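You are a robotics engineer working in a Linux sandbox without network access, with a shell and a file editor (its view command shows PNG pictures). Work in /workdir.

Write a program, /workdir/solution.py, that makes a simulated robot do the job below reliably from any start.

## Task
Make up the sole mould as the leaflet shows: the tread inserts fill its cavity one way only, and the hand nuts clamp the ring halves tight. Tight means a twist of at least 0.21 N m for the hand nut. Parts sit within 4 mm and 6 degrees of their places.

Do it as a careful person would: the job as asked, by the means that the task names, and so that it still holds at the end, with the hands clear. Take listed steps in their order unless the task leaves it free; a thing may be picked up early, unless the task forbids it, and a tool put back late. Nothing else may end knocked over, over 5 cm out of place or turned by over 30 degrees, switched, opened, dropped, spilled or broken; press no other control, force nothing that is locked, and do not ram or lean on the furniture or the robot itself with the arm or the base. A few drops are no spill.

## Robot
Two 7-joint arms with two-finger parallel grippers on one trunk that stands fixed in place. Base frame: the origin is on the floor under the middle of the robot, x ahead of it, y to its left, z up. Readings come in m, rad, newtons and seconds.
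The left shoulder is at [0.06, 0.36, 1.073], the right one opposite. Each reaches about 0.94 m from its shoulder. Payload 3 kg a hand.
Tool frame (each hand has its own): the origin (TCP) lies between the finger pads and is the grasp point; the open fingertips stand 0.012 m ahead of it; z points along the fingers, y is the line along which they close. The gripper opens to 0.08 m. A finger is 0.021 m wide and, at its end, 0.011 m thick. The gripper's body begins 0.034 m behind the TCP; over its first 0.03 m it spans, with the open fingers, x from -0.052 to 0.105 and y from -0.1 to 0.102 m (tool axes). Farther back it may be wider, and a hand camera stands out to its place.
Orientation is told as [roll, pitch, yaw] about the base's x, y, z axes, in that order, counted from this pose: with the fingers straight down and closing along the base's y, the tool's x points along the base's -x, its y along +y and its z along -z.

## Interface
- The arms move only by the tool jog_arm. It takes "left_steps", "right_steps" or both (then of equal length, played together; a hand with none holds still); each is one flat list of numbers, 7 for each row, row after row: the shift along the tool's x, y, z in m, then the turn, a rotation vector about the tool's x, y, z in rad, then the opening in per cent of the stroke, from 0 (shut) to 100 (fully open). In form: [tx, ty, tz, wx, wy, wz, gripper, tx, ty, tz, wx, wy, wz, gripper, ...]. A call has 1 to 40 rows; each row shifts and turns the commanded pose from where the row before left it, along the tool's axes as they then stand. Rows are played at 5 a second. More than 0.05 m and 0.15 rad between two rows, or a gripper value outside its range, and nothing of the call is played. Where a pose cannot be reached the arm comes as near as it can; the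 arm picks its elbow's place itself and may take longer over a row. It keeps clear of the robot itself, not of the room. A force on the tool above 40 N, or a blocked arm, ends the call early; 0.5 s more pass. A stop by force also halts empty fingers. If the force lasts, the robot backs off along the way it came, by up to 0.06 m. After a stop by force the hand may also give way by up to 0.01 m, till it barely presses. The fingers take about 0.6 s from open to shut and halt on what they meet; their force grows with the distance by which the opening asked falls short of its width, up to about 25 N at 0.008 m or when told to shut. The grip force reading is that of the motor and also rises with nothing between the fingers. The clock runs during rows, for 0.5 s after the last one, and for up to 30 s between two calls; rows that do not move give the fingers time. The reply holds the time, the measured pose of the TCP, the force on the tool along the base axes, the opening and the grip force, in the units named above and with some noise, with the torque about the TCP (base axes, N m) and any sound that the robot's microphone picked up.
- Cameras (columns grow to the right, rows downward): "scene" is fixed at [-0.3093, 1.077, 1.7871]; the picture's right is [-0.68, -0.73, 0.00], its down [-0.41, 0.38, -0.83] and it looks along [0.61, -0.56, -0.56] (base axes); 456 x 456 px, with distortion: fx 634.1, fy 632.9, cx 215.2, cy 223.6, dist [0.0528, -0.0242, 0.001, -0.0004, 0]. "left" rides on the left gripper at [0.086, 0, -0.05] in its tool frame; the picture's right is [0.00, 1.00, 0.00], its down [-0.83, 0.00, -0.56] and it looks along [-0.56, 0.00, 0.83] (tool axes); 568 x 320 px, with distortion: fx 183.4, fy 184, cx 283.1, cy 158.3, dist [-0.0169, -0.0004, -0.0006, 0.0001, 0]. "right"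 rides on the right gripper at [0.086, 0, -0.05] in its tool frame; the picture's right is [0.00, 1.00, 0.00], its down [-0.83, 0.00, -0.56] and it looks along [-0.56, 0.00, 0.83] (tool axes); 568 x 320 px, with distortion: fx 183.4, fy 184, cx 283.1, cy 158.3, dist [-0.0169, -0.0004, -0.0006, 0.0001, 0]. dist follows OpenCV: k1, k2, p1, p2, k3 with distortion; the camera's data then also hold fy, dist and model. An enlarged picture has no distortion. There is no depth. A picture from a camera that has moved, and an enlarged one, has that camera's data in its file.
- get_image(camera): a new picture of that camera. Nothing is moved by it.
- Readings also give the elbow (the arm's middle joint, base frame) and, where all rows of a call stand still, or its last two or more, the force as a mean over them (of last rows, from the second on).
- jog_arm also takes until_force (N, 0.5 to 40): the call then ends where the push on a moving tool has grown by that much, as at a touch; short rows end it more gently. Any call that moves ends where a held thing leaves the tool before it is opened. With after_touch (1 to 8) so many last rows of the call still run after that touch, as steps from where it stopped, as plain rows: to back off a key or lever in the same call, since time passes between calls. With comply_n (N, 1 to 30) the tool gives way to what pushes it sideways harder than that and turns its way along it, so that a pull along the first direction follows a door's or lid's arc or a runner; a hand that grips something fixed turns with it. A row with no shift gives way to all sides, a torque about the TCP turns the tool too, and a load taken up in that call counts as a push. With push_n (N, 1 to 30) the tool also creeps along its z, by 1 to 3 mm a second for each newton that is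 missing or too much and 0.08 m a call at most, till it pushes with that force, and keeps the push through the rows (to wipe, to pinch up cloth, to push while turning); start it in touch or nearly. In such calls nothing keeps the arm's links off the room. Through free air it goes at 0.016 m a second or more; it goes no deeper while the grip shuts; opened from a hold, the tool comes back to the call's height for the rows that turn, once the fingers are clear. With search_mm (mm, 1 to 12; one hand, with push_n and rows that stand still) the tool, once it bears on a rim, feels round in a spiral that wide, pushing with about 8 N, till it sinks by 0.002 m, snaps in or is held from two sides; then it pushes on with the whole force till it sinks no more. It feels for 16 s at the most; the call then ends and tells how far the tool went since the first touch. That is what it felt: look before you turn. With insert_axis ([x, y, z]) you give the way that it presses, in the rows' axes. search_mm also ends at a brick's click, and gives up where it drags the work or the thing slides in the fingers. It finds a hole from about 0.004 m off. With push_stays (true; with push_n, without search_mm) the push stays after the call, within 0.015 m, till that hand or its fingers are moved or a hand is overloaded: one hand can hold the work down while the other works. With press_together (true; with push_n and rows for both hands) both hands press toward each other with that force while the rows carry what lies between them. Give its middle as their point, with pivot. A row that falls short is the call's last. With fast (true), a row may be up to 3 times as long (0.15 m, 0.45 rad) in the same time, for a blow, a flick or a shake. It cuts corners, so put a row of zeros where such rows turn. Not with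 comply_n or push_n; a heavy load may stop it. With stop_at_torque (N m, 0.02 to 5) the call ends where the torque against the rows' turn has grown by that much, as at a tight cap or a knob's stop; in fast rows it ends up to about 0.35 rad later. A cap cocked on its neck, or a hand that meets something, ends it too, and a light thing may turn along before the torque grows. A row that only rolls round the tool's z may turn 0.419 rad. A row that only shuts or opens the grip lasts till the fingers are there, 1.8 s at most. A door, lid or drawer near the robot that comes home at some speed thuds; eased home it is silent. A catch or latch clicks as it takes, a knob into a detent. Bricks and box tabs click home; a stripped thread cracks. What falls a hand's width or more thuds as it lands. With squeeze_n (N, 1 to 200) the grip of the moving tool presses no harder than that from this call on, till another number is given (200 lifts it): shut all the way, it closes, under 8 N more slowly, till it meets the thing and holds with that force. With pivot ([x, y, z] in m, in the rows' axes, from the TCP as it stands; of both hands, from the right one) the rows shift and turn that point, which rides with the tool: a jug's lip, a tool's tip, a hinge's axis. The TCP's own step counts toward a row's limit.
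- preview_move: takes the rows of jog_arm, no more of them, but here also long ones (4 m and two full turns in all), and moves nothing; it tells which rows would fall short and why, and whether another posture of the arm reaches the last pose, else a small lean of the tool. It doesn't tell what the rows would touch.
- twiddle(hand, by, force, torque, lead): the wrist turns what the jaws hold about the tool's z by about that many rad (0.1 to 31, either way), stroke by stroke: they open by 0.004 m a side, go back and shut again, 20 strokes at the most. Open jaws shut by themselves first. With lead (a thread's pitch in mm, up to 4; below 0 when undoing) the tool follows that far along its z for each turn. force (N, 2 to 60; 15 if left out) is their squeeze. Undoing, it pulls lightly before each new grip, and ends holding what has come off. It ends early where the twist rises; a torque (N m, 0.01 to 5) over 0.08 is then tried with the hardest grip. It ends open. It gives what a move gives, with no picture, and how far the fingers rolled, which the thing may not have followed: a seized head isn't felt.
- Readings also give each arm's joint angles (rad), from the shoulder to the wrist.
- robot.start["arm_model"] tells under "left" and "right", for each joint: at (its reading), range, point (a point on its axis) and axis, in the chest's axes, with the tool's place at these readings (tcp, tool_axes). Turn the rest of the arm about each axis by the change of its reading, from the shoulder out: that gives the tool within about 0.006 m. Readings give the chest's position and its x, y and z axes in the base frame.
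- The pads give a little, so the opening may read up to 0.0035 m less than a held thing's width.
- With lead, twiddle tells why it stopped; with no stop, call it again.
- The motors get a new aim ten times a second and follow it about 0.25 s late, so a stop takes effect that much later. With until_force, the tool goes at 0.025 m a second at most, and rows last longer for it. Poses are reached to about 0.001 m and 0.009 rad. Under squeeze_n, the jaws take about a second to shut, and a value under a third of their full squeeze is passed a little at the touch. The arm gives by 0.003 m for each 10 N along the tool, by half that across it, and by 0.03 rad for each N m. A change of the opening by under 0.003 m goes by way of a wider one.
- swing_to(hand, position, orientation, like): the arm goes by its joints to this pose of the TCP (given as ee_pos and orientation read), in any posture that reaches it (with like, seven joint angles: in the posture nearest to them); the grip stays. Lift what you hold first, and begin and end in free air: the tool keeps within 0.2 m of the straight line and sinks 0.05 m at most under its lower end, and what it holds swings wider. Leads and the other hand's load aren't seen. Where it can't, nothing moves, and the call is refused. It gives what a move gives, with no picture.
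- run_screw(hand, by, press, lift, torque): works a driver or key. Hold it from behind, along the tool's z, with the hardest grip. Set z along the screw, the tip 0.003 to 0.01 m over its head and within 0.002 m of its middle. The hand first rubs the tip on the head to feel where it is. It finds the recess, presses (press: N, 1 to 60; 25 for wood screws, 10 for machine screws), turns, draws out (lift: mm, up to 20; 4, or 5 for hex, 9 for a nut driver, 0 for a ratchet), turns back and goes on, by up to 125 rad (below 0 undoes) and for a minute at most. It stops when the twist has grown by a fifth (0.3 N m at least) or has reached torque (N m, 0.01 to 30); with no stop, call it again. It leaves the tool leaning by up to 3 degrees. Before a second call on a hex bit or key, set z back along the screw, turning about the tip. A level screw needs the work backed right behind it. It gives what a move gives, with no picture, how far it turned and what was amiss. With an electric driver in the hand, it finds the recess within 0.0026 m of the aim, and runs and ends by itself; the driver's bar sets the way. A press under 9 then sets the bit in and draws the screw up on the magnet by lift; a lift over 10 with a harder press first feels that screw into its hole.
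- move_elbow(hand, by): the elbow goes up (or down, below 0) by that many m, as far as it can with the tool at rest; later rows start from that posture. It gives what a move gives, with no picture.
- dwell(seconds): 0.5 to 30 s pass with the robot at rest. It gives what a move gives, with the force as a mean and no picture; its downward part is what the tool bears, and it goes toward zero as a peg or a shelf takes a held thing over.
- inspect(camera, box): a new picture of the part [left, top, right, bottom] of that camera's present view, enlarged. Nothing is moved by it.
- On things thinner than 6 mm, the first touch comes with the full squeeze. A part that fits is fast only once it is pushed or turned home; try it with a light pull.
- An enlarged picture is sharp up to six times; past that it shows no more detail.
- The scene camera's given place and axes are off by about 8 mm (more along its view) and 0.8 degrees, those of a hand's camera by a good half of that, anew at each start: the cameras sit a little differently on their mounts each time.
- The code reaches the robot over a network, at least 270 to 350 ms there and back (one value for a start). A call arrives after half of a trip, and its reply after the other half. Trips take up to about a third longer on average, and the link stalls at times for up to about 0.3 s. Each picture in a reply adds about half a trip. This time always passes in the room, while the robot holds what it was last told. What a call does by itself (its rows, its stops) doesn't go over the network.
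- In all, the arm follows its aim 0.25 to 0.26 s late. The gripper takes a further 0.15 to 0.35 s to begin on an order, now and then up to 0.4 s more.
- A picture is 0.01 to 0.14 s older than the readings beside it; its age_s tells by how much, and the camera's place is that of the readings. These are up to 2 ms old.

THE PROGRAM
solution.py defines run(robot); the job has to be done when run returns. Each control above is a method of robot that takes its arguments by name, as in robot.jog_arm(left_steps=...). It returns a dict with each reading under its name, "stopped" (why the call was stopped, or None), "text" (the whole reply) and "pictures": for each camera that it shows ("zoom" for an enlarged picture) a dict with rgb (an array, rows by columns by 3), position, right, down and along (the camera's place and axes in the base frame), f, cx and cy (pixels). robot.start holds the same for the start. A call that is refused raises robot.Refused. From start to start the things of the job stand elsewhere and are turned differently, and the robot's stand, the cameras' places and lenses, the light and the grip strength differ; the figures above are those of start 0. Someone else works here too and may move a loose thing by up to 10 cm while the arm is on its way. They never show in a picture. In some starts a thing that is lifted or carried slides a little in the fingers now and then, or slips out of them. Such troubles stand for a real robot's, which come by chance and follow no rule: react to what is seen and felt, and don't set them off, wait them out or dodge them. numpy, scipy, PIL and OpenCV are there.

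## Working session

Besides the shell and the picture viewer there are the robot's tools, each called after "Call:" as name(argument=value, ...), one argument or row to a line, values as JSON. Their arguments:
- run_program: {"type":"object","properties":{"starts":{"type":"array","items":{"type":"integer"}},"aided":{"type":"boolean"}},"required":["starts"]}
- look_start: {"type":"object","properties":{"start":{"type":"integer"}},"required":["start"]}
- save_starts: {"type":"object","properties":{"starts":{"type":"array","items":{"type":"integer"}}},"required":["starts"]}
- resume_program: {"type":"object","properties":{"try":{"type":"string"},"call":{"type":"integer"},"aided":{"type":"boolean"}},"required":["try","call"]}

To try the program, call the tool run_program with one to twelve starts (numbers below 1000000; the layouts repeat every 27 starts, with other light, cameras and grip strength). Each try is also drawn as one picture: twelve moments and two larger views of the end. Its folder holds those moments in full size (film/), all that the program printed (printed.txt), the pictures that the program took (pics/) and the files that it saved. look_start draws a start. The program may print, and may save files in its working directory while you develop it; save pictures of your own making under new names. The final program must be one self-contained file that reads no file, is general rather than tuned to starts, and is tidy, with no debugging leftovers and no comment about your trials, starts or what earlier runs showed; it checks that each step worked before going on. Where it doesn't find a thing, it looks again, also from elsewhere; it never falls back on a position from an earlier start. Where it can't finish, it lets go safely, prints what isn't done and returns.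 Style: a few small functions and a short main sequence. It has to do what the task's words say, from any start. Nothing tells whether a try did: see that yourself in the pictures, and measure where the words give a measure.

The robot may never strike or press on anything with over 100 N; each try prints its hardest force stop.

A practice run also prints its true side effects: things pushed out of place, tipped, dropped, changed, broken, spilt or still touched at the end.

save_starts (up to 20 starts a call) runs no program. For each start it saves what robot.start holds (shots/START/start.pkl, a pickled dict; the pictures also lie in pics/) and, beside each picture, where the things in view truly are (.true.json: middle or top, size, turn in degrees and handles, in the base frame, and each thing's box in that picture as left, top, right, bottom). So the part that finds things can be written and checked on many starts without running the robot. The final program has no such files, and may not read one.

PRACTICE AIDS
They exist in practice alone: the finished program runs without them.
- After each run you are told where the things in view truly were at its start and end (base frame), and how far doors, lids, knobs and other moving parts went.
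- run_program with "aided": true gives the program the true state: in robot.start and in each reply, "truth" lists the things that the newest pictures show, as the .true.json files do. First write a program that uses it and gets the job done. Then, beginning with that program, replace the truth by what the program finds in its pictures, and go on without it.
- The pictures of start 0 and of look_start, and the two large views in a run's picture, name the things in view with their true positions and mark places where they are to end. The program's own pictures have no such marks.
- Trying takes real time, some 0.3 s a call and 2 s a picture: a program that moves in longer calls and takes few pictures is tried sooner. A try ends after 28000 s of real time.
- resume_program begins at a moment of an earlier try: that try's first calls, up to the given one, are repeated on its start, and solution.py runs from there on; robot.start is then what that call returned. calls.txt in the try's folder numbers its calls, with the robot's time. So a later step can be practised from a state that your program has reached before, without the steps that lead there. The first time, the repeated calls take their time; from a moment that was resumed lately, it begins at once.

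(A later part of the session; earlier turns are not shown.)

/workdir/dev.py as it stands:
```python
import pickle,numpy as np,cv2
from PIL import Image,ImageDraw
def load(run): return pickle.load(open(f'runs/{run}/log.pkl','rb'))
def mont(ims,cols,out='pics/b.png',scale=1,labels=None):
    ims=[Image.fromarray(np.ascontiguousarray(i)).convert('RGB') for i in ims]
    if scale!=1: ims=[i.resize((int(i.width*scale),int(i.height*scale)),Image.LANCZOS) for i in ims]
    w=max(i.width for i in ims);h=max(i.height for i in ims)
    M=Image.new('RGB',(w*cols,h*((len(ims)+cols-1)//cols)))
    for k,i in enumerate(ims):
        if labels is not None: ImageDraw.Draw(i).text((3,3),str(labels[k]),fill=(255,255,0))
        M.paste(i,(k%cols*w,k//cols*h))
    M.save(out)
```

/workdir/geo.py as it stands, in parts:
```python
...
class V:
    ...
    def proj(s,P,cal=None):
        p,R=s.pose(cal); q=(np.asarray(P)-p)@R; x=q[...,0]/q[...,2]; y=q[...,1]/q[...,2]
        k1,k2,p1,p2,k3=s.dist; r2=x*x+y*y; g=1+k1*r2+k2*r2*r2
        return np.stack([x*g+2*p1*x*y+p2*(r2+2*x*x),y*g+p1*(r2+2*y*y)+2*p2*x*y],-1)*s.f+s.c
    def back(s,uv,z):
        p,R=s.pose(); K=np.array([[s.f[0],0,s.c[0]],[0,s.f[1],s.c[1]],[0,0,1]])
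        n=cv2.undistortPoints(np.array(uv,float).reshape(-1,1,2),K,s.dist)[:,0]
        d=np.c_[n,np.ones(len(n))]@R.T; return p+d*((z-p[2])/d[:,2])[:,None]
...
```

Call:
run_program(
  starts=[1],
)

```text
start 1: the program ran to its end; ended at 79 s after 63 calls; force stops 0; side effects: none; picture: runs/009_start1/film.png
truly, at the start (base frame, m): heel tip insert middle [0.722, 0.331, 0.75], turned 72.0 degrees; heel insert middle [0.843, 0.251, 0.75], turned -58.0 degrees; waist insert middle [0.634, 0.417, 0.75], turned -77.0 degrees; size plug middle [0.645, -0.32, 0.767], turned -83.0 degrees; ball insert middle [0.931, 0.32, 0.75], turned 28.0 degrees; ball insert middle [0.648, 0.25, 0.75], turned -35.0 degrees; tread insert middle [0.739, 0.42, 0.75], turned -116.0 degrees; tread insert middle [0.833, 0.336, 0.75], turned 157.0 degrees; toe insert middle [0.61, 0.324, 0.75], turned -126.0 degrees; toe insert middle [0.755, 0.238, 0.75], turned -88.0 degrees; guide pillar middle [0.698, -0.249, 0.763], turned -90.0 degrees; guide pillar middle [0.698, -0.293, 0.763], turned -90.0 degrees; guide pillar middle [0.698, -0.337, 0.763], turned -90.0 degrees; guide pillar middle [0.698, -0.381, 0.763], turned -90.0 degrees; ring half middle [0.892, 0.049, 0.755], turned -76.0 degrees; ring half middle [0.912, -0.276, 0.755], turned -80.0 degrees
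truly, at the end (base frame, m): heel tip insert middle [0.722, 0.331, 0.75], turned 72.0 degrees; heel insert middle [0.843, 0.251, 0.75], turned -58.0 degrees; waist insert middle [0.634, 0.417, 0.75], turned -77.0 degrees; size plug middle [0.645, -0.32, 0.767], turned -83.0 degrees; ball insert middle [0.931, 0.32, 0.75], turned 28.0 degrees; ball insert middle [0.662, 0.253, 0.75], turned -35.0 degrees; tread insert middle [0.674, -0.061, 0.77], turned -90.0 degrees; tread insert middle [0.833, 0.336, 0.75], turned 157.0 degrees; toe insert middle [0.61, 0.324, 0.75], turned -126.0 degrees; toe insert middle [0.755, 0.238, 0.75], turned -88.0 degrees; guide pillar middle [0.698, -0.249, 0.763], turned -90.0 degrees; guide pillar middle [0.698, -0.293, 0.763], turned -90.0 degrees; guide pillar middle [0.698, -0.337, 0.763], turned -90.0 degrees; guide pillar middle [0.698, -0.381, 0.763], turned -90.0 degrees; ring half middle [0.892, 0.049, 0.755], turned -76.0 degrees; ring half middle [0.912, -0.276, 0.755], turned -80.0 degrees
0.001, -0.002, -0.001]
right_contact_force: [-0.8, -0.5, -0.7]
right_ft_torque: [0.01, 0.0, 0.01]
right_gripper_width: 0.08
right_finger_force: 0.1
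right_joint angles: [0.075, -0.145, -0.15, 2.285, -0.026, 1.0, -0.059]
right_elbow: [0.0965, -0.3692, 1.3967]
left joints allow a turn about the tool's z of: [1.92, -4.712]
chest position: [-0.0015, 0.0002, 1.0732]
chest axes: [[1.0, 0.0, 0.0], [0.0, 1.0, 0.0], [0.0, 0.0, 1.0]]
stopped in row 6 (left hand): the force on the tool changed by as much as was asked; the commanded pose now lies on the row's line, as far along as the tool got
dwell t 30.7 cmd [740.2 419.3 761.9] meas-cmd [0. 0. 0.] F [ 1.   0.4 -0.1] w 0.0239 0.1 None
[739.9 418.3 762.8]
up t 32.2 cmd [740.2 419.3 762.9] meas-cmd [-0.4 -0.5  0.1] F [ 0.3 -0.7 -0.1] w 0.0239 0.0 None
grip t 33.6 cmd [740.2 419.3 762.9] meas-cmd [-0.4 -0.5  0.1] F [ 1.  -0.7  0.2] w 0.0151 22.3 None
lift t 35.4 cmd [740.2 419.3 812.9] meas-cmd [-2.1  0.  -1.7] F [ 0.  -0.2 -0.3] w 0.0151 21.9 None
over t 40.1 cmd [675.31 -63.29 848.  ] meas-cmd [-1.41  3.09  1.7 ] F [-0.2  0.2 -0.8] w 0.0151 22.0 None
over t 42.3 cmd [675.31 -63.29 793.  ] meas-cmd [ 1.49  1.19 -1.7 ] F [ 0.1 -0.4 -2. ] w 0.0151 21.9 None
!! stopped in row 15 (left hand): the force on the tool changed by as much as was asked; the commanded pose now lies on the row's line, as far along as the tool got
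down t 47.0 cmd [674.6 -62.7 781.7] meas-cmd [0. 0. 0.] F [1.1 0.2 0.1] w 0.0151 21.9 stopped in row 15 (left hand): the force on the tool changed by as much as was asked; the commanded pose now lies on the row's line, as far along as the tool got
dwell t 48.3 cmd [674.6 -62.7 781.7] meas-cmd [-0.1  0.3  0. ] F [2.3 0.  0. ] w 0.0151 22.2 None
!! stopped in row 10 (left hand): the force on the tool changed by as much as was asked; the commanded pose now lies on the row's line, as far along as the tool got
touch t 62.1 cmd [645.7 247.5 764.7] meas-cmd [0. 0. 0.] F [0.3 0.2 0.1] w 0.0261 0.1 stopped in row 10 (left hand): the force on the tool changed by as much as was asked; the commanded pose now lies on the row's line, as far along as the tool got
grip t 64.3 cmd [645.7 247.5 765.7] meas-cmd [-0.4  0.6 -0.2] F [-0.6  0.1  0.5] w 0.0161 22.4 None
lift t 66.0 cmd [645.7 247.5 815.7] meas-cmd [ 0.4  1.5 -0.7] F [-0.8  0.7 -1.9] w 0.0161 21.8 None
!! stopped in row 20 (left hand): the force on the tool changed by as much as was asked; the commanded pose now lies on the row's line, as far along as the tool got
```

```bash
cd /workdir; cat runs/009_start1/printed.txt | cut -c1-220 | head -32; python3 -c "
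from dev import *
L=load('009_start1')
ids=[i for i,l in enumerate(L) if l['tag'] not in ('s',)]
mont([L[i]['pic']['rgb'] for i in ids],3,labels=[L[i]['tag'] for i in ids])
"
```

```text
arrive t 6.1 cmd [739.71 420.77 818.  ] meas-cmd [ 0.39  0.53 -1.  ] F [-0.1 -0.2 -0.1] w 0.0239 0.0 None
dwell t 7.4 cmd [739.71 420.77 818.  ] meas-cmd [ 0.29  0.23 -1.1 ] F [-0.6 -0.1 -0.7] w 0.0239 0.1 None
dwell t 8.7 cmd [739.71 420.77 818.  ] meas-cmd [ 0.29  0.23 -1.1 ] F [-0.4 -0.1  0.1] w 0.0239 0.2 None
dwell t 10.0 cmd [739.71 420.77 818.  ] meas-cmd [ 0.29  0.23 -1.1 ] F [0.1 0.1 0.8] w 0.0239 0.1 None
dwell t 11.3 cmd [739.71 420.77 818.  ] meas-cmd [ 0.29  0.23 -1.1 ] F [-0.4 -0.5  0.6] w 0.0239 0.0 None
dwell t 12.6 cmd [739.71 420.77 818.  ] meas-cmd [ 0.29  0.23 -1.1 ] F [ 0.1  0.2 -0.1] w 0.0239 0.1 None
dwell t 13.8 cmd [739.71 420.77 818.  ] meas-cmd [ 0.29  0.23 -1.1 ] F [ 1.2  1.  -0.3] w 0.0239 0.0 None
[-1.31 -0.56 -0.4 ]
(0.3, 0, 0) [ 0.7 -0.4  0.3] [ 0.7 -0.2  0.3]
(0.3, 0, 0) [0.  0.  0.1] [0.4 0.3 0.3]
(-0.3, 0, 0) [0. 0. 0.] [ 0.8  0.9 -1.4]
(0, 0.3, 0) [0.  0.1 0. ] [ 0.8  0.7 -1.4]
(0, 0.3, 0) [ 0.  -0.1  0. ] [ 0.8  0.8 -1.4]
(0, 0, -0.3) [0. 0. 0.] [ 0.8  0.9 -1.4]
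(1, 0, 0) [ 0.7 -0.2  0. ] [ 1.9  1.  -0.1]
(-1, 0, 0) [-1.6  0.1  0.6] [ 1.5  0.1 -1.1]
!! stopped in row 6 (left hand): the force on the tool changed by as much as was asked; the commanded pose now lies on the row's line, as far along as the tool got
touch t 29.5 cmd [740.2 419.3 761.9] meas-cmd [0. 0. 0.] F [ 1.  -0.2  0. ] w 0.0239 0.0 stopped in row 6 (left hand): the force on the tool changed by as much as was asked; the commanded pose now lies on the row's line,
time_s: 29.5
left_ee_pos: [0.7402, 0.4193, 0.7619]
left_orientation: [-0.001, 0.0, -2.024]
left_contact_force: [1.0, -0.2, 0.0]
left_ft_torque: [0.02, 0.0, 0.02]
left_gripper_width: 0.0239
left_finger_force: 0.0
left_joint angles: [-0.218, 0.86, 0.147, 1.618, -0.178, 0.679, -2.005]
left_elbow: [0.3476, 0.4144, 1.2184]
right_ee_pos: [0.5509, -0.3991, 1.0519]
right_orientation: [0.001, -0.002, -0.001]
right_contact_force: [-0.8, -0.5, -0.7]
right_ft_torque: [0.01, 0.0, 0.01]
right_gripper_width: 0.08
```

View /workdir/pics/b.png

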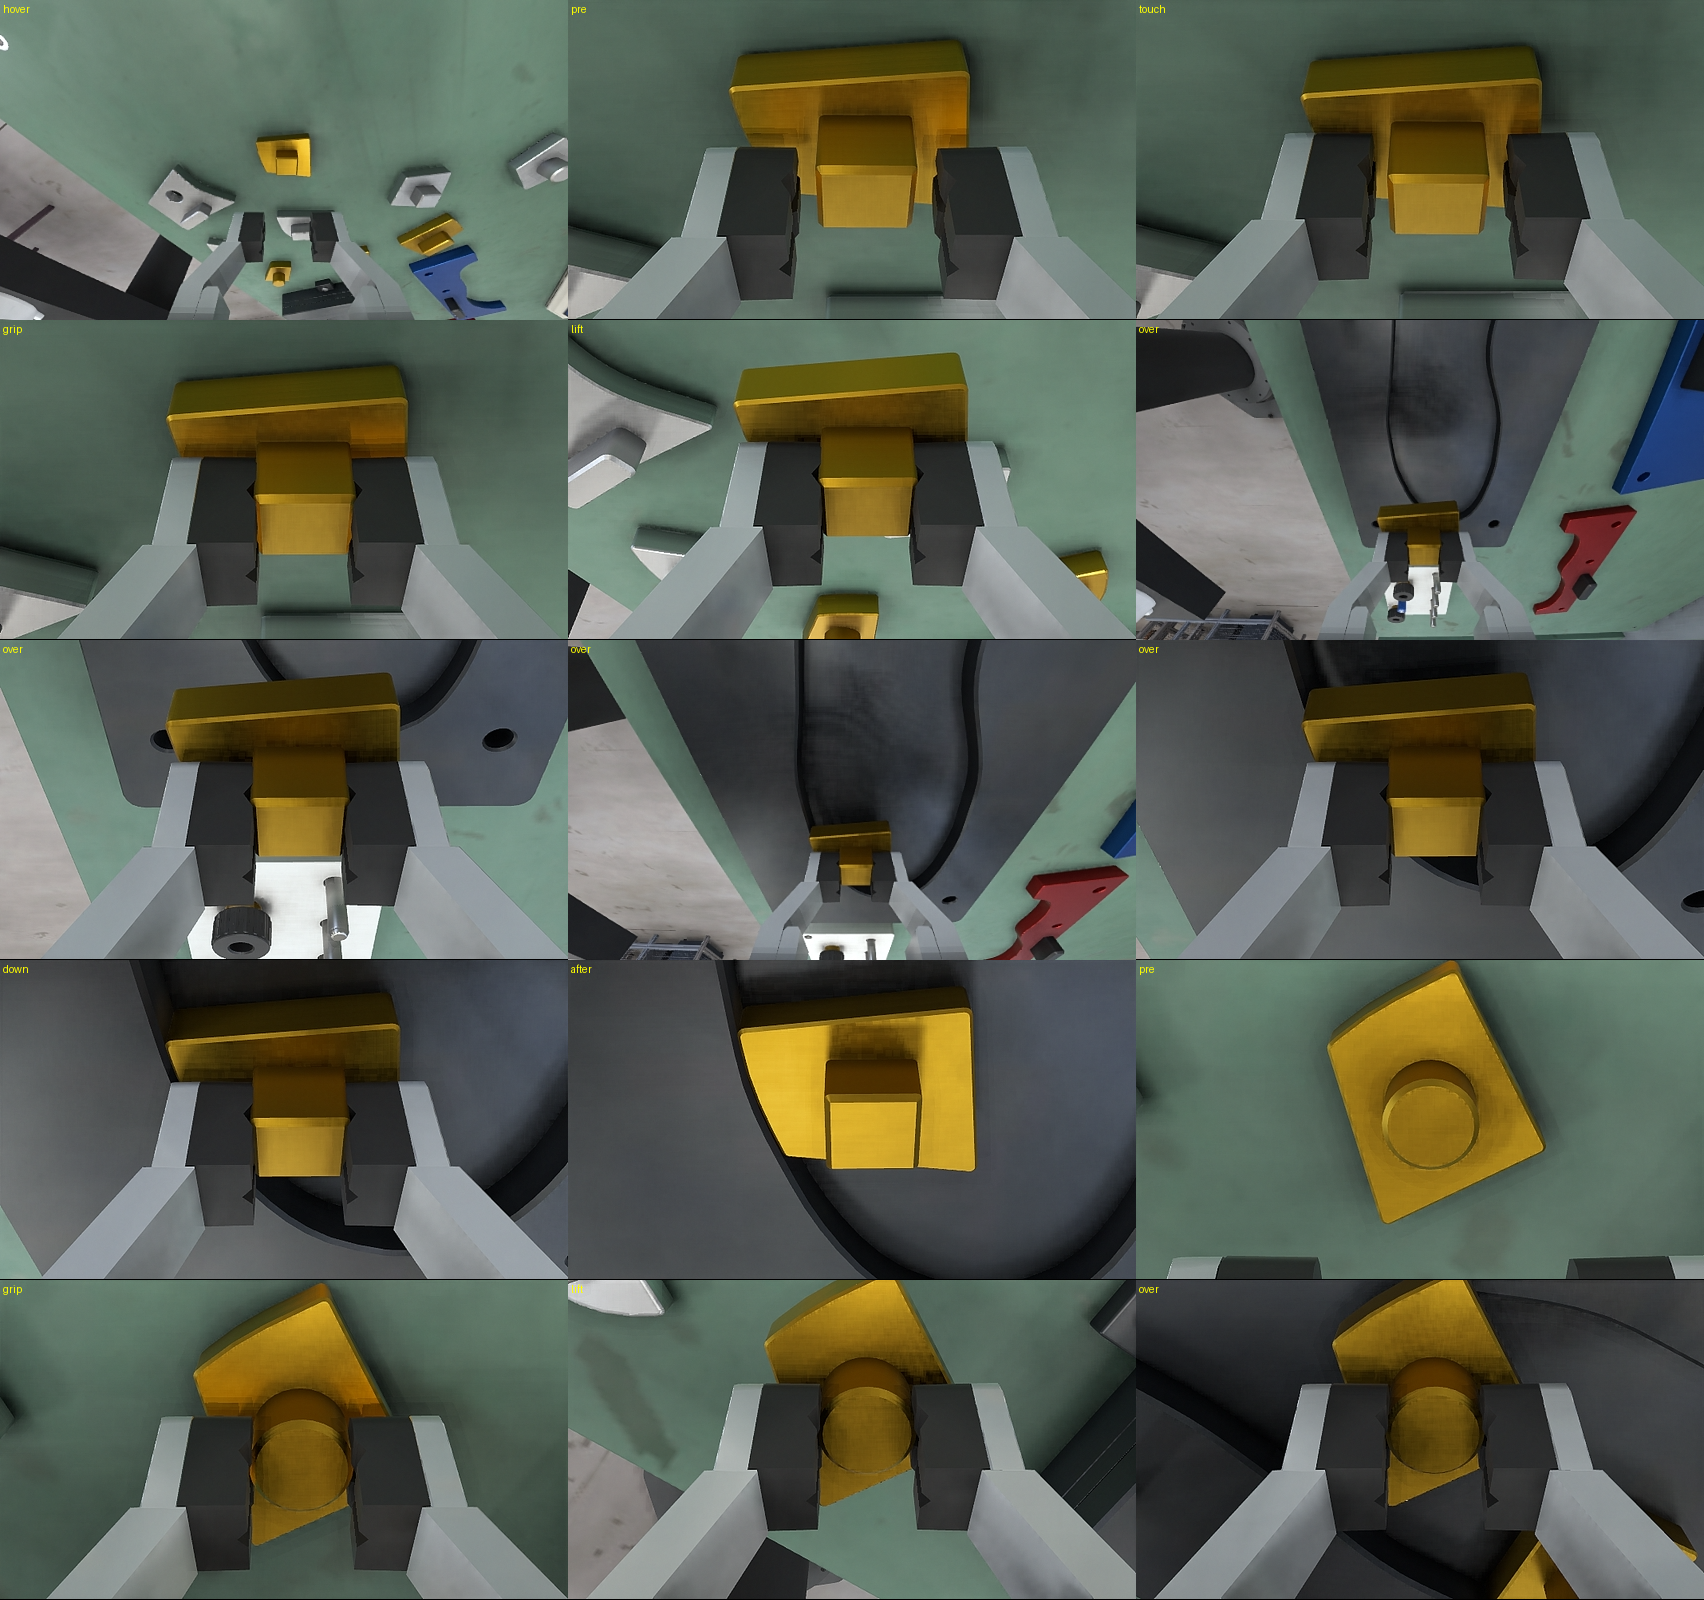

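```bash
cd /workdir; cat > r6.py <<'E'
from geo import *
np.set_printoptions(precision=2)
cal=np.load('cal1.npy'); L=[V(l) for l in load('009_start1')][:9]
for v in L: v.cal=cal[:6]
g=[cv2.cvtColor(v.rgb,cv2.COLOR_RGB2GRAY) for v in L]
m=np.zeros_like(g[0]); m[5:205,150:560]=255
p=cv2.goodFeaturesToTrack(g[0],150,0.02,5,mask=m); P=L[0].back(p[:,0],0.749)
for v,gi in zip(L,g):
    q,st,_=cv2.calcOpticalFlowPyrLK(g[0],gi,p,None,winSize=(13,13),maxLevel=1,criteria=(3,50,1e-4))
    o=np.array([0.7397,0.4208,0.818])
    s=least_squares(lambda x:(L[0].proj(Rot.from_rotvec(-x[3:]).apply(P-o-x[:3])+o)-q[:,0]).ravel(),np.zeros(6),loss='soft_l1',f_scale=0.05,x_scale=1e-3)
    dR=Rot.from_matrix(v.R0@L[0].R0.T); 
    print('cmd',(v.l['cmd'][0]-L[0].l['cmd'][0])*1e3,'| seen',s.x[:3]*1e3,s.x[3:]*1e3,'| told',(v.p0+dR.apply(o-L[0].p0)-o)*1e3,dR.as_rotvec()*1e3,np.median(abs(s.fun)).round(3))
E
python3 r6.py
```

```text
cmd [0. 0. 0.] | seen [ 0.  0. -0.] [-0.  0. -0.] | told [0. 0. 0.] [0. 0. 0.] 0.0
cmd [0.3 0.  0. ] | seen [ 0.68 -0.36  0.14] [ 0.3   0.81 -0.63] | told [ 0.89 -0.49  0.3 ] [-1.06 -2.24  0.98] 0.138
cmd [0.6 0.  0. ] | seen [ 0.74 -0.36  0.1 ] [-1.02  1.06 -0.7 ] | told [ 0.91 -0.5   0.4 ] [-1.17 -2.46  1.09] 0.171
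cmd [0.3 0.  0. ] | seen [ 0.7  -0.34  0.15] [-0.63  0.9  -0.79] | told [ 0.9 -0.5  0.4] [-1.15 -2.41  1.09] 0.123
cmd [0.3 0.3 0. ] | seen [ 0.68 -0.32  0.13] [-0.75  0.8  -0.74] | told [ 0.9 -0.4  0.4] [-1.15 -2.41  1.09] 0.125
cmd [0.3 0.6 0. ] | seen [ 0.76 -0.36  0.05] [-1.14  1.26 -0.85] | told [ 0.9 -0.5  0.4] [-1.15 -2.41  1.09] 0.219
cmd [ 0.3  0.6 -0.3] | seen [ 0.71 -0.39  0.14] [ 0.    0.64 -0.91] | told [ 0.9 -0.5  0.4] [-1.15 -2.41  1.09] 0.149
cmd [ 1.3  0.6 -0.3] | seen [ 1.67 -0.51  0.1 ] [0.76 0.39 0.06] | told [ 1.46 -0.67  0.47] [-1.98 -2.21 -0.68] 0.141
cmd [ 0.3  0.6 -0.3] | seen [ 0.68 -0.27  0.3 ] [ 0.7  -0.22 -0.02] | told [-0.1  -0.61  1.1 ] [-2.09 -1.65  0.3 ] 0.211
```

```bash
cd /workdir; ls; cat base.py; echo ------; cat geo.py; echo ------; cat dev.py; echo -----; cat truth.py
```

```text
ba.py
base.py
cal1.npy
dev.py
geo.py
layout.pkl
mg.npy
mont.py
pics
r1.py
r2.py
r3.py
r4.py
r5.py
r6.py
runlog.txt
runs
shapes.pkl
shots
solution.py
start0
truth.py
import numpy as np, cv2, pickle
from scipy.spatial.transform import Rotation as Rot
DOWN=np.diag([-1.,1.,-1.])
def rot(rpy): return Rot.from_euler('xyz',rpy).as_matrix()@DOWN
def att(yaw,lean=(0,0)):
    return Rot.from_rotvec([lean[1],-lean[0],0]).as_matrix()@rot([0,0,yaw])
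def proj(pic,P):
    d=np.array(P)-pic['position']; z=d@pic['along']
    return np.array([pic['cx']+pic['f']*(d@pic['right'])/z, pic['cy']+pic['f']*(d@pic['down'])/z]).T
CAM=np.array([0.086,0,-0.05])
LOG=[]
class Arm:
    def __init__(s,robot,side):
        s.robot,s.side=robot,side; s.take(robot.start); s.p,s.R=s.pos.copy(),s.Rm.copy(); s.grip=100.; s.yaw=0.; s.lean=np.zeros(2)
    def take(s,r):
        s.r=r; s.pos=np.array(r[s.side+'_ee_pos']); s.Rm=rot(r[s.side+'_orientation'])
        s.force=np.array(r[s.side+'_contact_force']); s.width=r[s.side+'_gripper_width']
        for l in r['text'].split('\n'):
            if 'reach' in l or 'stop' in l or 'sound' in l: print('!!',l)
        return r
    def rows(s,p,yaw=None,lean=None,grip=None,step=0.04,turn=0.13):
        grip=s.grip if grip is None else grip
        yaw=s.yaw if yaw is None else yaw; lean=s.lean if lean is None else np.array(lean,float)
        d=np.array(p)-s.p
        n=int(max(1,np.ceil(np.linalg.norm(d)/step),np.ceil(np.hypot(yaw-s.yaw,np.linalg.norm(lean-s.lean))/turn)))
        out=[]
        for i in range(1,n+1):
            R=att(s.yaw+(yaw-s.yaw)*i/n,s.lean+(lean-s.lean)*i/n)
            out.append([*(s.R.T@d/n),*Rot.from_matrix(s.R.T@R).as_rotvec(),grip]); s.R=R
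        s.p=np.array(p,float); s.grip=grip; s.yaw=yaw; s.lean=lean
        return out
    def jog(s,rows,**k):
        for i in range(0,len(rows),40):
            r=s.take(s.robot.jog_arm(**{s.side+'_steps':[float(v) for row in rows[i:i+40] for v in row]},**k))
        if 'out of reach' in r['text'] or r['stopped']: s.p,s.R=s.pos.copy(),s.Rm.copy()
        return r
    def go(s,p,yaw=None,lean=None,grip=None,**k):
        return s.jog(s.rows(p,yaw,lean,grip),**k)
    def aim(s,target,dist,yaw,lean,up=0.2):
        R=att(yaw,lean); d=R@np.array([-np.sin(0.597-up),0,np.cos(0.597-up)])
        s.go(np.array(target)-d*dist-R@CAM,yaw,lean); s.robot.dwell(seconds=0.5)
    def shot(s,tag,P=None,half=0.05):
        if P is None: r=s.robot.get_image(camera=s.side); pic=r['pictures'][s.side]
        else:
            R=s.R; c=dict(position=s.p+R@CAM,right=R[:,1],down=R@[-0.827,0,-0.562],along=R@[-0.562,0,0.827],f=183.4,cx=283.1,cy=158.3)
            u,v=proj(c,P); h=half*183.4/((np.array(P)-c['position'])@c['along'])
            r=s.robot.inspect(camera=s.side,box=[int(max(0,u-h*1.77)),int(max(0,v-h)),int(min(568,u+h*1.77)),int(min(320,v+h))]); pic=r['pictures']['zoom']
        LOG.append(dict(tag=tag,side=s.side,pic=pic,cmd=(s.p.copy(),s.R.copy()),r={k:v for k,v in r.items() if k!='pictures'}))
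        return pic
def dump(): pickle.dump(LOG,open('log.pkl','wb'))
------
import numpy as np,cv2
from scipy.spatial.transform import Rotation as Rot
from scipy.optimize import least_squares
from scipy.ndimage import map_coordinates
from dev import *
np.set_printoptions(precision=4,suppress=True,linewidth=170)
class V:
    def __init__(s,l):
        p=l['pic']; s.side=l['side']; s.tag=l['tag']; s.rgb=p['rgb']; s.p0=np.array(p['position'],float)
        R=np.array([p['right'],p['down'],p['along']],float).T; u,_,v=np.linalg.svd(R); s.R0=u@v
        s.f=np.array([p['f'],p.get('fy',p['f'])]); s.c=np.array([p['cx'],p['cy']]); s.dist=np.array(p.get('dist',[0]*5),float)
        s.cal=np.zeros(6); s.l=l
    def pose(s,cal=None):
        cal=s.cal if cal is None else cal
        return s.p0+s.R0@cal[:3], s.R0@Rot.from_rotvec(cal[3:6]).as_matrix()
    def proj(s,P,cal=None):
        p,R=s.pose(cal); q=(np.asarray(P)-p)@R; x=q[...,0]/q[...,2]; y=q[...,1]/q[...,2]
        k1,k2,p1,p2,k3=s.dist; r2=x*x+y*y; g=1+k1*r2+k2*r2*r2
        return np.stack([x*g+2*p1*x*y+p2*(r2+2*x*x),y*g+p1*(r2+2*y*y)+2*p2*x*y],-1)*s.f+s.c
    def back(s,uv,z):
        p,R=s.pose(); K=np.array([[s.f[0],0,s.c[0]],[0,s.f[1],s.c[1]],[0,0,1]])
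        n=cv2.undistortPoints(np.array(uv,float).reshape(-1,1,2),K,s.dist)[:,0]
        d=np.c_[n,np.ones(len(n))]@R.T; return p+d*((z-p[2])/d[:,2])[:,None]
    def rect(s,o,yaw,z,size,res):
        xs=np.arange(-size[0]/2,size[0]/2,res); ys=np.arange(size[1]/2,-size[1]/2,-res)
        X,Y=np.meshgrid(xs,ys); c,n=np.cos(yaw),np.sin(yaw)
        P=np.stack([o[0]+c*X-n*Y,o[1]+n*X+c*Y,X*0+z],-1); uv=s.proj(P).astype(np.float32)
        return cv2.remap(s.rgb,uv[...,0],uv[...,1],cv2.INTER_CUBIC)
def hits(v,P,T,reach,pol=0,img=None,cal=None):
    """P pts, T tangents (ccw seen from above -> outward normal); pol>0: brighter outward"""
    N=np.c_[T[:,1],-T[:,0],T[:,0]*0]
    u=v.proj(P,cal); t=v.proj(P+T*1e-4,cal)-u; o=v.proj(P+N*1e-4,cal)-u
    n=np.c_[t[:,1],-t[:,0]]; n/=np.linalg.norm(n,axis=1)[:,None]; n*=np.sign((n*o).sum(1))[:,None]
    s=np.arange(-reach,reach+.01,.25); q=u[:,None]+n[:,None]*s[None,:,None]
    h,w=v.rgb.shape[:2]; ok=((q>2).all(2)&(q[...,0]<w-3)&(q[...,1]<h-3)).all(1)
    img=cv2.GaussianBlur(v.rgb.astype(np.float32),(0,0),0.7) if img is None else img
    pr=cv2.remap(img,q[...,0].astype(np.float32),q[...,1].astype(np.float32),cv2.INTER_CUBIC)
    if pr.ndim==2: pr=pr[...,None]
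    g=pr[:,4:]-pr[:,:-4]; g=np.linalg.norm(g,axis=2) if pol==0 else pol*g.sum(2)/np.sqrt(g.shape[2])
    k=g.argmax(1); ok&=(k>0)&(k<g.shape[1]-1); k=np.clip(k,1,g.shape[1]-2); i=np.arange(len(k))
    a,b,c=g[i,k-1],g[i,k],g[i,k+1]; d=s[k+2]+0.25*0.5*(a-c)/np.minimum(a-2*b+c,-1e-6)
    return u+n*d[:,None],n,np.where(ok,b,0)
def circle(c,r,z,n=24):
    a=np.arange(n)*2*np.pi/n; return np.c_[c[0]+r*np.cos(a),c[1]+r*np.sin(a),a*0+z],np.c_[-np.sin(a),np.cos(a),a*0]
def views():
    return [V(l) for l in load('006_start1')+load('007_start1')]
------
import pickle,numpy as np,cv2
from PIL import Image,ImageDraw
def load(run): return pickle.load(open(f'runs/{run}/log.pkl','rb'))
def mont(ims,cols,out='pics/b.png',scale=1,labels=None):
    ims=[Image.fromarray(np.ascontiguousarray(i)).convert('RGB') for i in ims]
    if scale!=1: ims=[i.resize((int(i.width*scale),int(i.height*scale)),Image.LANCZOS) for i in ims]
    w=max(i.width for i in ims);h=max(i.height for i in ims)
    M=Image.new('RGB',(w*cols,h*((len(ims)+cols-1)//cols)))
    for k,i in enumerate(ims):
        if labels is not None: ImageDraw.Draw(i).text((3,3),str(labels[k]),fill=(255,255,0))
        M.paste(i,(k%cols*w,k//cols*h))
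    M.save(out)
-----
import json,glob,pickle,numpy as np
KEY={(0.044,0.059):'heel_tip',(0.044,0.06):'heel',(0.058,0.072):'waist',(0.014,0.014):'plug',(0.042,0.041):'ball_near',(0.035,0.043):'ball_far',(0.036,0.044):'tread_near',(0.044,0.04):'tread_far',(0.045,0.041):'toe_near',(0.04,0.033):'toe_far',(0.29,0.087):'blue',(0.29,0.076):'red'}
def truth(i):
    th={}
    for c in ['scene','left','right']:
        for t in json.load(open(f'shots/{i}/pics/000_{c}.true.json'))['things']:
            k=KEY.get(tuple(t['size'][:2]),t['name']+str(t['centre'][1]))
            th[k]=t
    return th
if __name__=='__main__':
    T=[truth(i) for i in range(20)]
    print(sorted({k for t in T for k in t}))
    for k in KEY.values():
        print(k,' '.join('(%d %d %d)'%(t[k]['centre'][0]*1000,t[k]['centre'][1]*1000,t[k]['yaw']) if k in t else '-' for t in T))
```

View /workdir/start0/pics/000_scene.png

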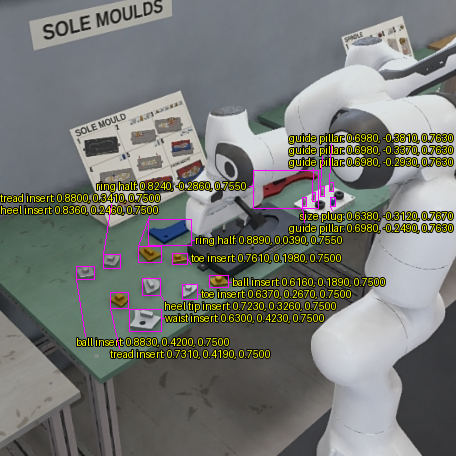

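```bash
cd /workdir; python -c "
from dev import *
for r in ['006_start1','007_start1','008_start1','009_start1']:
    L=load(r); print(r,len(L)); print([ (i,l['tag'],l['side']) for i,l in enumerate(L)])
"; cat solution.py | sed -n 50,140p
```

```text
006_start1 30
[(0, 'rest', 'left'), (1, 'rest', 'left'), (2, 'rest', 'left'), (3, 'mould', 'left'), (4, 'mouldz', 'left'), (5, 'mouldz', 'left'), (6, 'mould', 'left'), (7, 'mouldz', 'left'), (8, 'mouldz', 'left'), (9, 'mould', 'left'), (10, 'mouldz', 'left'), (11, 'mouldz', 'left'), (12, 'mould', 'left'), (13, 'mouldz', 'left'), (14, 'mouldz', 'left'), (15, 'mould', 'left'), (16, 'mouldz', 'left'), (17, 'mouldz', 'left'), (18, 'mould', 'left'), (19, 'mouldz', 'left'), (20, 'mouldz', 'left'), (21, 'mould', 'left'), (22, 'mouldz', 'left'), (23, 'mouldz', 'left'), (24, 'mould', 'left'), (25, 'mouldz', 'left'), (26, 'mouldz', 'left'), (27, 'mould', 'left'), (28, 'mouldz', 'left'), (29, 'mouldz', 'left')]
007_start1 80
[(0, 'ins', 'left'), (1, 'heel tip insert0', 'left'), (2, 'waist insert2', 'left'), (3, 'ball insert5', 'left'), (4, 'tread insert6', 'left'), (5, 'toe insert8', 'left'), (6, 'toe insert9', 'left'), (7, 'ins', 'left'), (8, 'heel tip insert0', 'left'), (9, 'heel insert1', 'left'), (10, 'ball insert4', 'left'), (11, 'ball insert5', 'left'), (12, 'tread insert7', 'left'), (13, 'toe insert8', 'left'), (14, 'toe insert9', 'left'), (15, 'ins', 'left'), (16, 'heel tip insert0', 'left'), (17, 'waist insert2', 'left'), (18, 'ball insert4', 'left'), (19, 'tread insert6', 'left'), (20, 'tread insert7', 'left'), (21, 'toe insert8', 'left'), (22, 'ins', 'left'), (23, 'heel tip insert0', 'left'), (24, 'waist insert2', 'left'), (25, 'ball insert5', 'left'), (26, 'tread insert6', 'left'), (27, 'toe insert8', 'left'), (28, 'toe insert9',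 'left'), (29, 'ins', 'left'), (30, 'heel insert1', 'left'), (31, 'ball insert4', 'left'), (32, 'tread insert7', 'left'), (33, 'blue', 'left'), (34, 'bluez', 'left'), (35, 'bluez', 'left'), (36, 'bluez', 'left'), (37, 'blue', 'left'), (38, 'bluez', 'left'), (39, 'bluez', 'left'), (40, 'bluez', 'left'), (41, 'mould', 'right'), (42, 'mouldz', 'right'), (43, 'mouldz', 'right'), (44, 'mould', 'right'), (45, 'mouldz', 'right'), (46, 'mouldz', 'right'), (47, 'mould', 'right'), (48, 'mouldz', 'right'), (49, 'mouldz', 'right'), (50, 'mould', 'right'), (51, 'mouldz', 'right'), (52, 'mouldz', 'right'), (53, 'red', 'right'), (54, 'redz', 'right'), (55, 'redz', 'right'), (56, 'redz', 'right'), (57, 'red', 'right'), (58, 'redz', 'right'), (59, 'redz', 'right'), (60, 'redz', 'right'), (61, 'tray', 'right'), (62, 'trayz', 'right'), (63, 'trayz', 'right'), (64, 'trayz', 'right'), (65, 'trayz', 'right'), (66, 'tray', 'right'), (67, 'trayz', 'right'), (68, 'trayz', 'right'), (69, 'trayz', 'right'), (70, 'trayz', 'right'), (71, 'tray', 'right'), (72, 'trayz', 'right'), (73, 'trayz', 'right'), (74, 'trayz', 'right'), (75, 'trayz', 'right'), (76, 'red', 'right'), (77, 'redz', 'right'), (78, 'redz', 'right'), (79, 'redz', 'right')]
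008_start1 43
[(0, 'heel tip insert0', 'left'), (1, 'heel insert1', 'left'), (2, 'waist insert2', 'left'), (3, 'ball insert4', 'left'), (4, 'ball insert5', 'left'), (5, 'tread insert6', 'left'), (6, 'tread insert7', 'left'), (7, 'toe insert8', 'left'), (8, 'toe insert9', 'left'), (9, 'mould', 'left'), (10, 'mouldz', 'left'), (11, 'mouldz', 'left'), (12, 'mouldz', 'left'), (13, 'mouldz', 'left'), (14, 'mouldz', 'left'), (15, 'mouldz', 'left'), (16, 'mouldz', 'left'), (17, 'mouldz', 'left'), (18, 'hole', 'left'), (19, 'hole', 'left'), (20, 'blue', 'left'), (21, 'bluez', 'left'), (22, 'bluez', 'left'), (23, 'bluez', 'left'), (24, 'bluez', 'left'), (25, 'side', 'left'), (26, 'sidez', 'left'), (27, 'sidez', 'left'), (28, 'sidez', 'left'), (29, 'red', 'right'), (30, 'redz', 'right'), (31, 'redz', 'right'), (32, 'redz', 'right'), (33, 'redz', 'right'), (34, 'side', 'right'), (35, 'sidez', 'right'), (36, 'sidez', 'right'), (37, 'sidez', 'right'), (38, 'fing', 'right'), (39, 'fingz', 'right'), (40, 'own', 'left'), (41, 'fing', 'right'), (42, 'fingz', 'right')]
009_start1 23
[(0, 'hover', 'left'), (1, 's', 'left'), (2, 's', 'left'), (3, 's', 'left'), (4, 's', 'left'), (5, 's', 'left'), (6, 's', 'left'), (7, 's', 'left'), (8, 's', 'left'), (9, 'pre', 'left'), (10, 'touch', 'left'), (11, 'grip', 'left'), (12, 'lift', 'left'), (13, 'over', 'left'), (14, 'over', 'left'), (15, 'over', 'left'), (16, 'over', 'left'), (17, 'down', 'left'), (18, 'after', 'left'), (19, 'pre', 'left'), (20, 'grip', 'left'), (21, 'lift', 'left'), (22, 'over', 'left')]
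def dump(): pickle.dump(LOG,open('log.pkl','wb'))
def Rz(a): return Rot.from_euler('z',a).as_matrix()
def show(A,tag): print(tag,'t',A.r['time_s'],'cmd',A.p*1e3,'meas-cmd',(A.pos-A.p)*1e3,'F',A.force,'w',A.width,A.r[A.side+'_finger_force'],A.r['stopped'])
def run(robot):
    np.set_printoptions(precision=2,suppress=True,linewidth=200)
    L,R=Arm(robot,'left'),Arm(robot,'right')
    R.go([0.55,-0.4,1.05])
    yaw=np.radians(-116)
    k=np.array([0.739,0.42,0.748])+Rz(yaw)@[-0.001,0.0003,0]
    L.go(k+[0,0,0.07],yaw,(0,0),30); show(L,'arrive')
    for i in range(6): L.take(robot.dwell(seconds=0.5)); show(L,'dwell')
    p0=L.shot('hover')['position']; print((p0-L.R@CAM-L.p)*1e3)
    for d in [(.3,0,0),(.3,0,0),(-.3,0,0),(0,.3,0),(0,.3,0),(0,0,-.3),(1,0,0),(-1,0,0)]:
        L.go(L.p+np.array(d)*1e-3); p=L.shot('s')['position']; print(d,(p-p0)*1e3,(L.pos-(p-L.R@CAM))*1e3); p0=p
    L.go(k+[0,0,0.018]); L.shot('pre',k,0.03)
    r=L.jog(L.rows(k+[0,0,0.006],step=0.001),until_force=2); show(L,'touch'); print(r['text'])
    L.take(robot.dwell(seconds=0.5)); show(L,'dwell'); p=L.shot('touch',k,0.03); print((p['position']-L.R@CAM)*1e3)
    L.go(L.p+[0,0,0.001]); show(L,'up')
    L.go(L.p,grip=0); show(L,'grip'); L.shot('grip',k,0.03)
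    L.go(L.p+[0,0,0.05]); show(L,'lift'); L.shot('lift',L.p-[0,0,0.012],0.03)
    tgt=np.array([0.6894-0.01409,-0.0008-0.06249,0.768])
    L.go(tgt+[0,0,0.08],-np.pi/2); show(L,'over'); L.shot('over'); L.shot('over',L.p-[0,0,0.012],0.03)
    L.go(tgt+[0,0,0.025]); show(L,'over'); L.shot('over'); L.shot('over',L.p-[0,0,0.012],0.03)
    r=L.jog(L.rows(tgt+[0,0,0.006],step=0.001),until_force=4); show(L,'down'); L.take(robot.dwell(seconds=0.5)); show(L,'dwell'); L.shot('down',L.p-[0,0,0.012],0.03)
    L.go(L.p,grip=28); L.go(L.p+[0,0,0.05]); L.shot('after',tgt,0.03)
    # leaning grip on a round knob
    yaw=np.radians(-35); k=np.array([0.648,0.25,0.748])+Rz(yaw)@[0.0005,0,0]; yaw=-np.pi+0.6; ln=0.35*np.array([-np.cos(yaw),-np.sin(yaw)])
    L.go(L.p+[0,0,0.05]); L.go(k+[0,0,0.08],yaw,ln,32); L.shot('pre',k,0.03); off=att(yaw,ln)@[0,0,-0.008]
    L.go(k+off+[0,0,0.015]); r=L.jog(L.rows(k+off,step=0.001),until_force=2); show(L,'touch'); L.go(L.p+[0,0,0.001])
    L.go(L.p,grip=0); show(L,'grip'); L.shot('grip',k,0.03)
    L.go(L.p+[0,0,0.05]); show(L,'lift'); L.shot('lift',L.p-[0,0,0.012],0.03)
    L.go((0.70,0,0.80)); L.shot('over',L.p-[0,0,0.012],0.03)
    L.go((0.66,0.25,0.80)); r=L.jog(L.rows((0.66,0.25,0.755),step=0.002),until_force=3); L.go(L.p,grip=32); L.go(L.p+[0,0,0.1])
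    dump()
```

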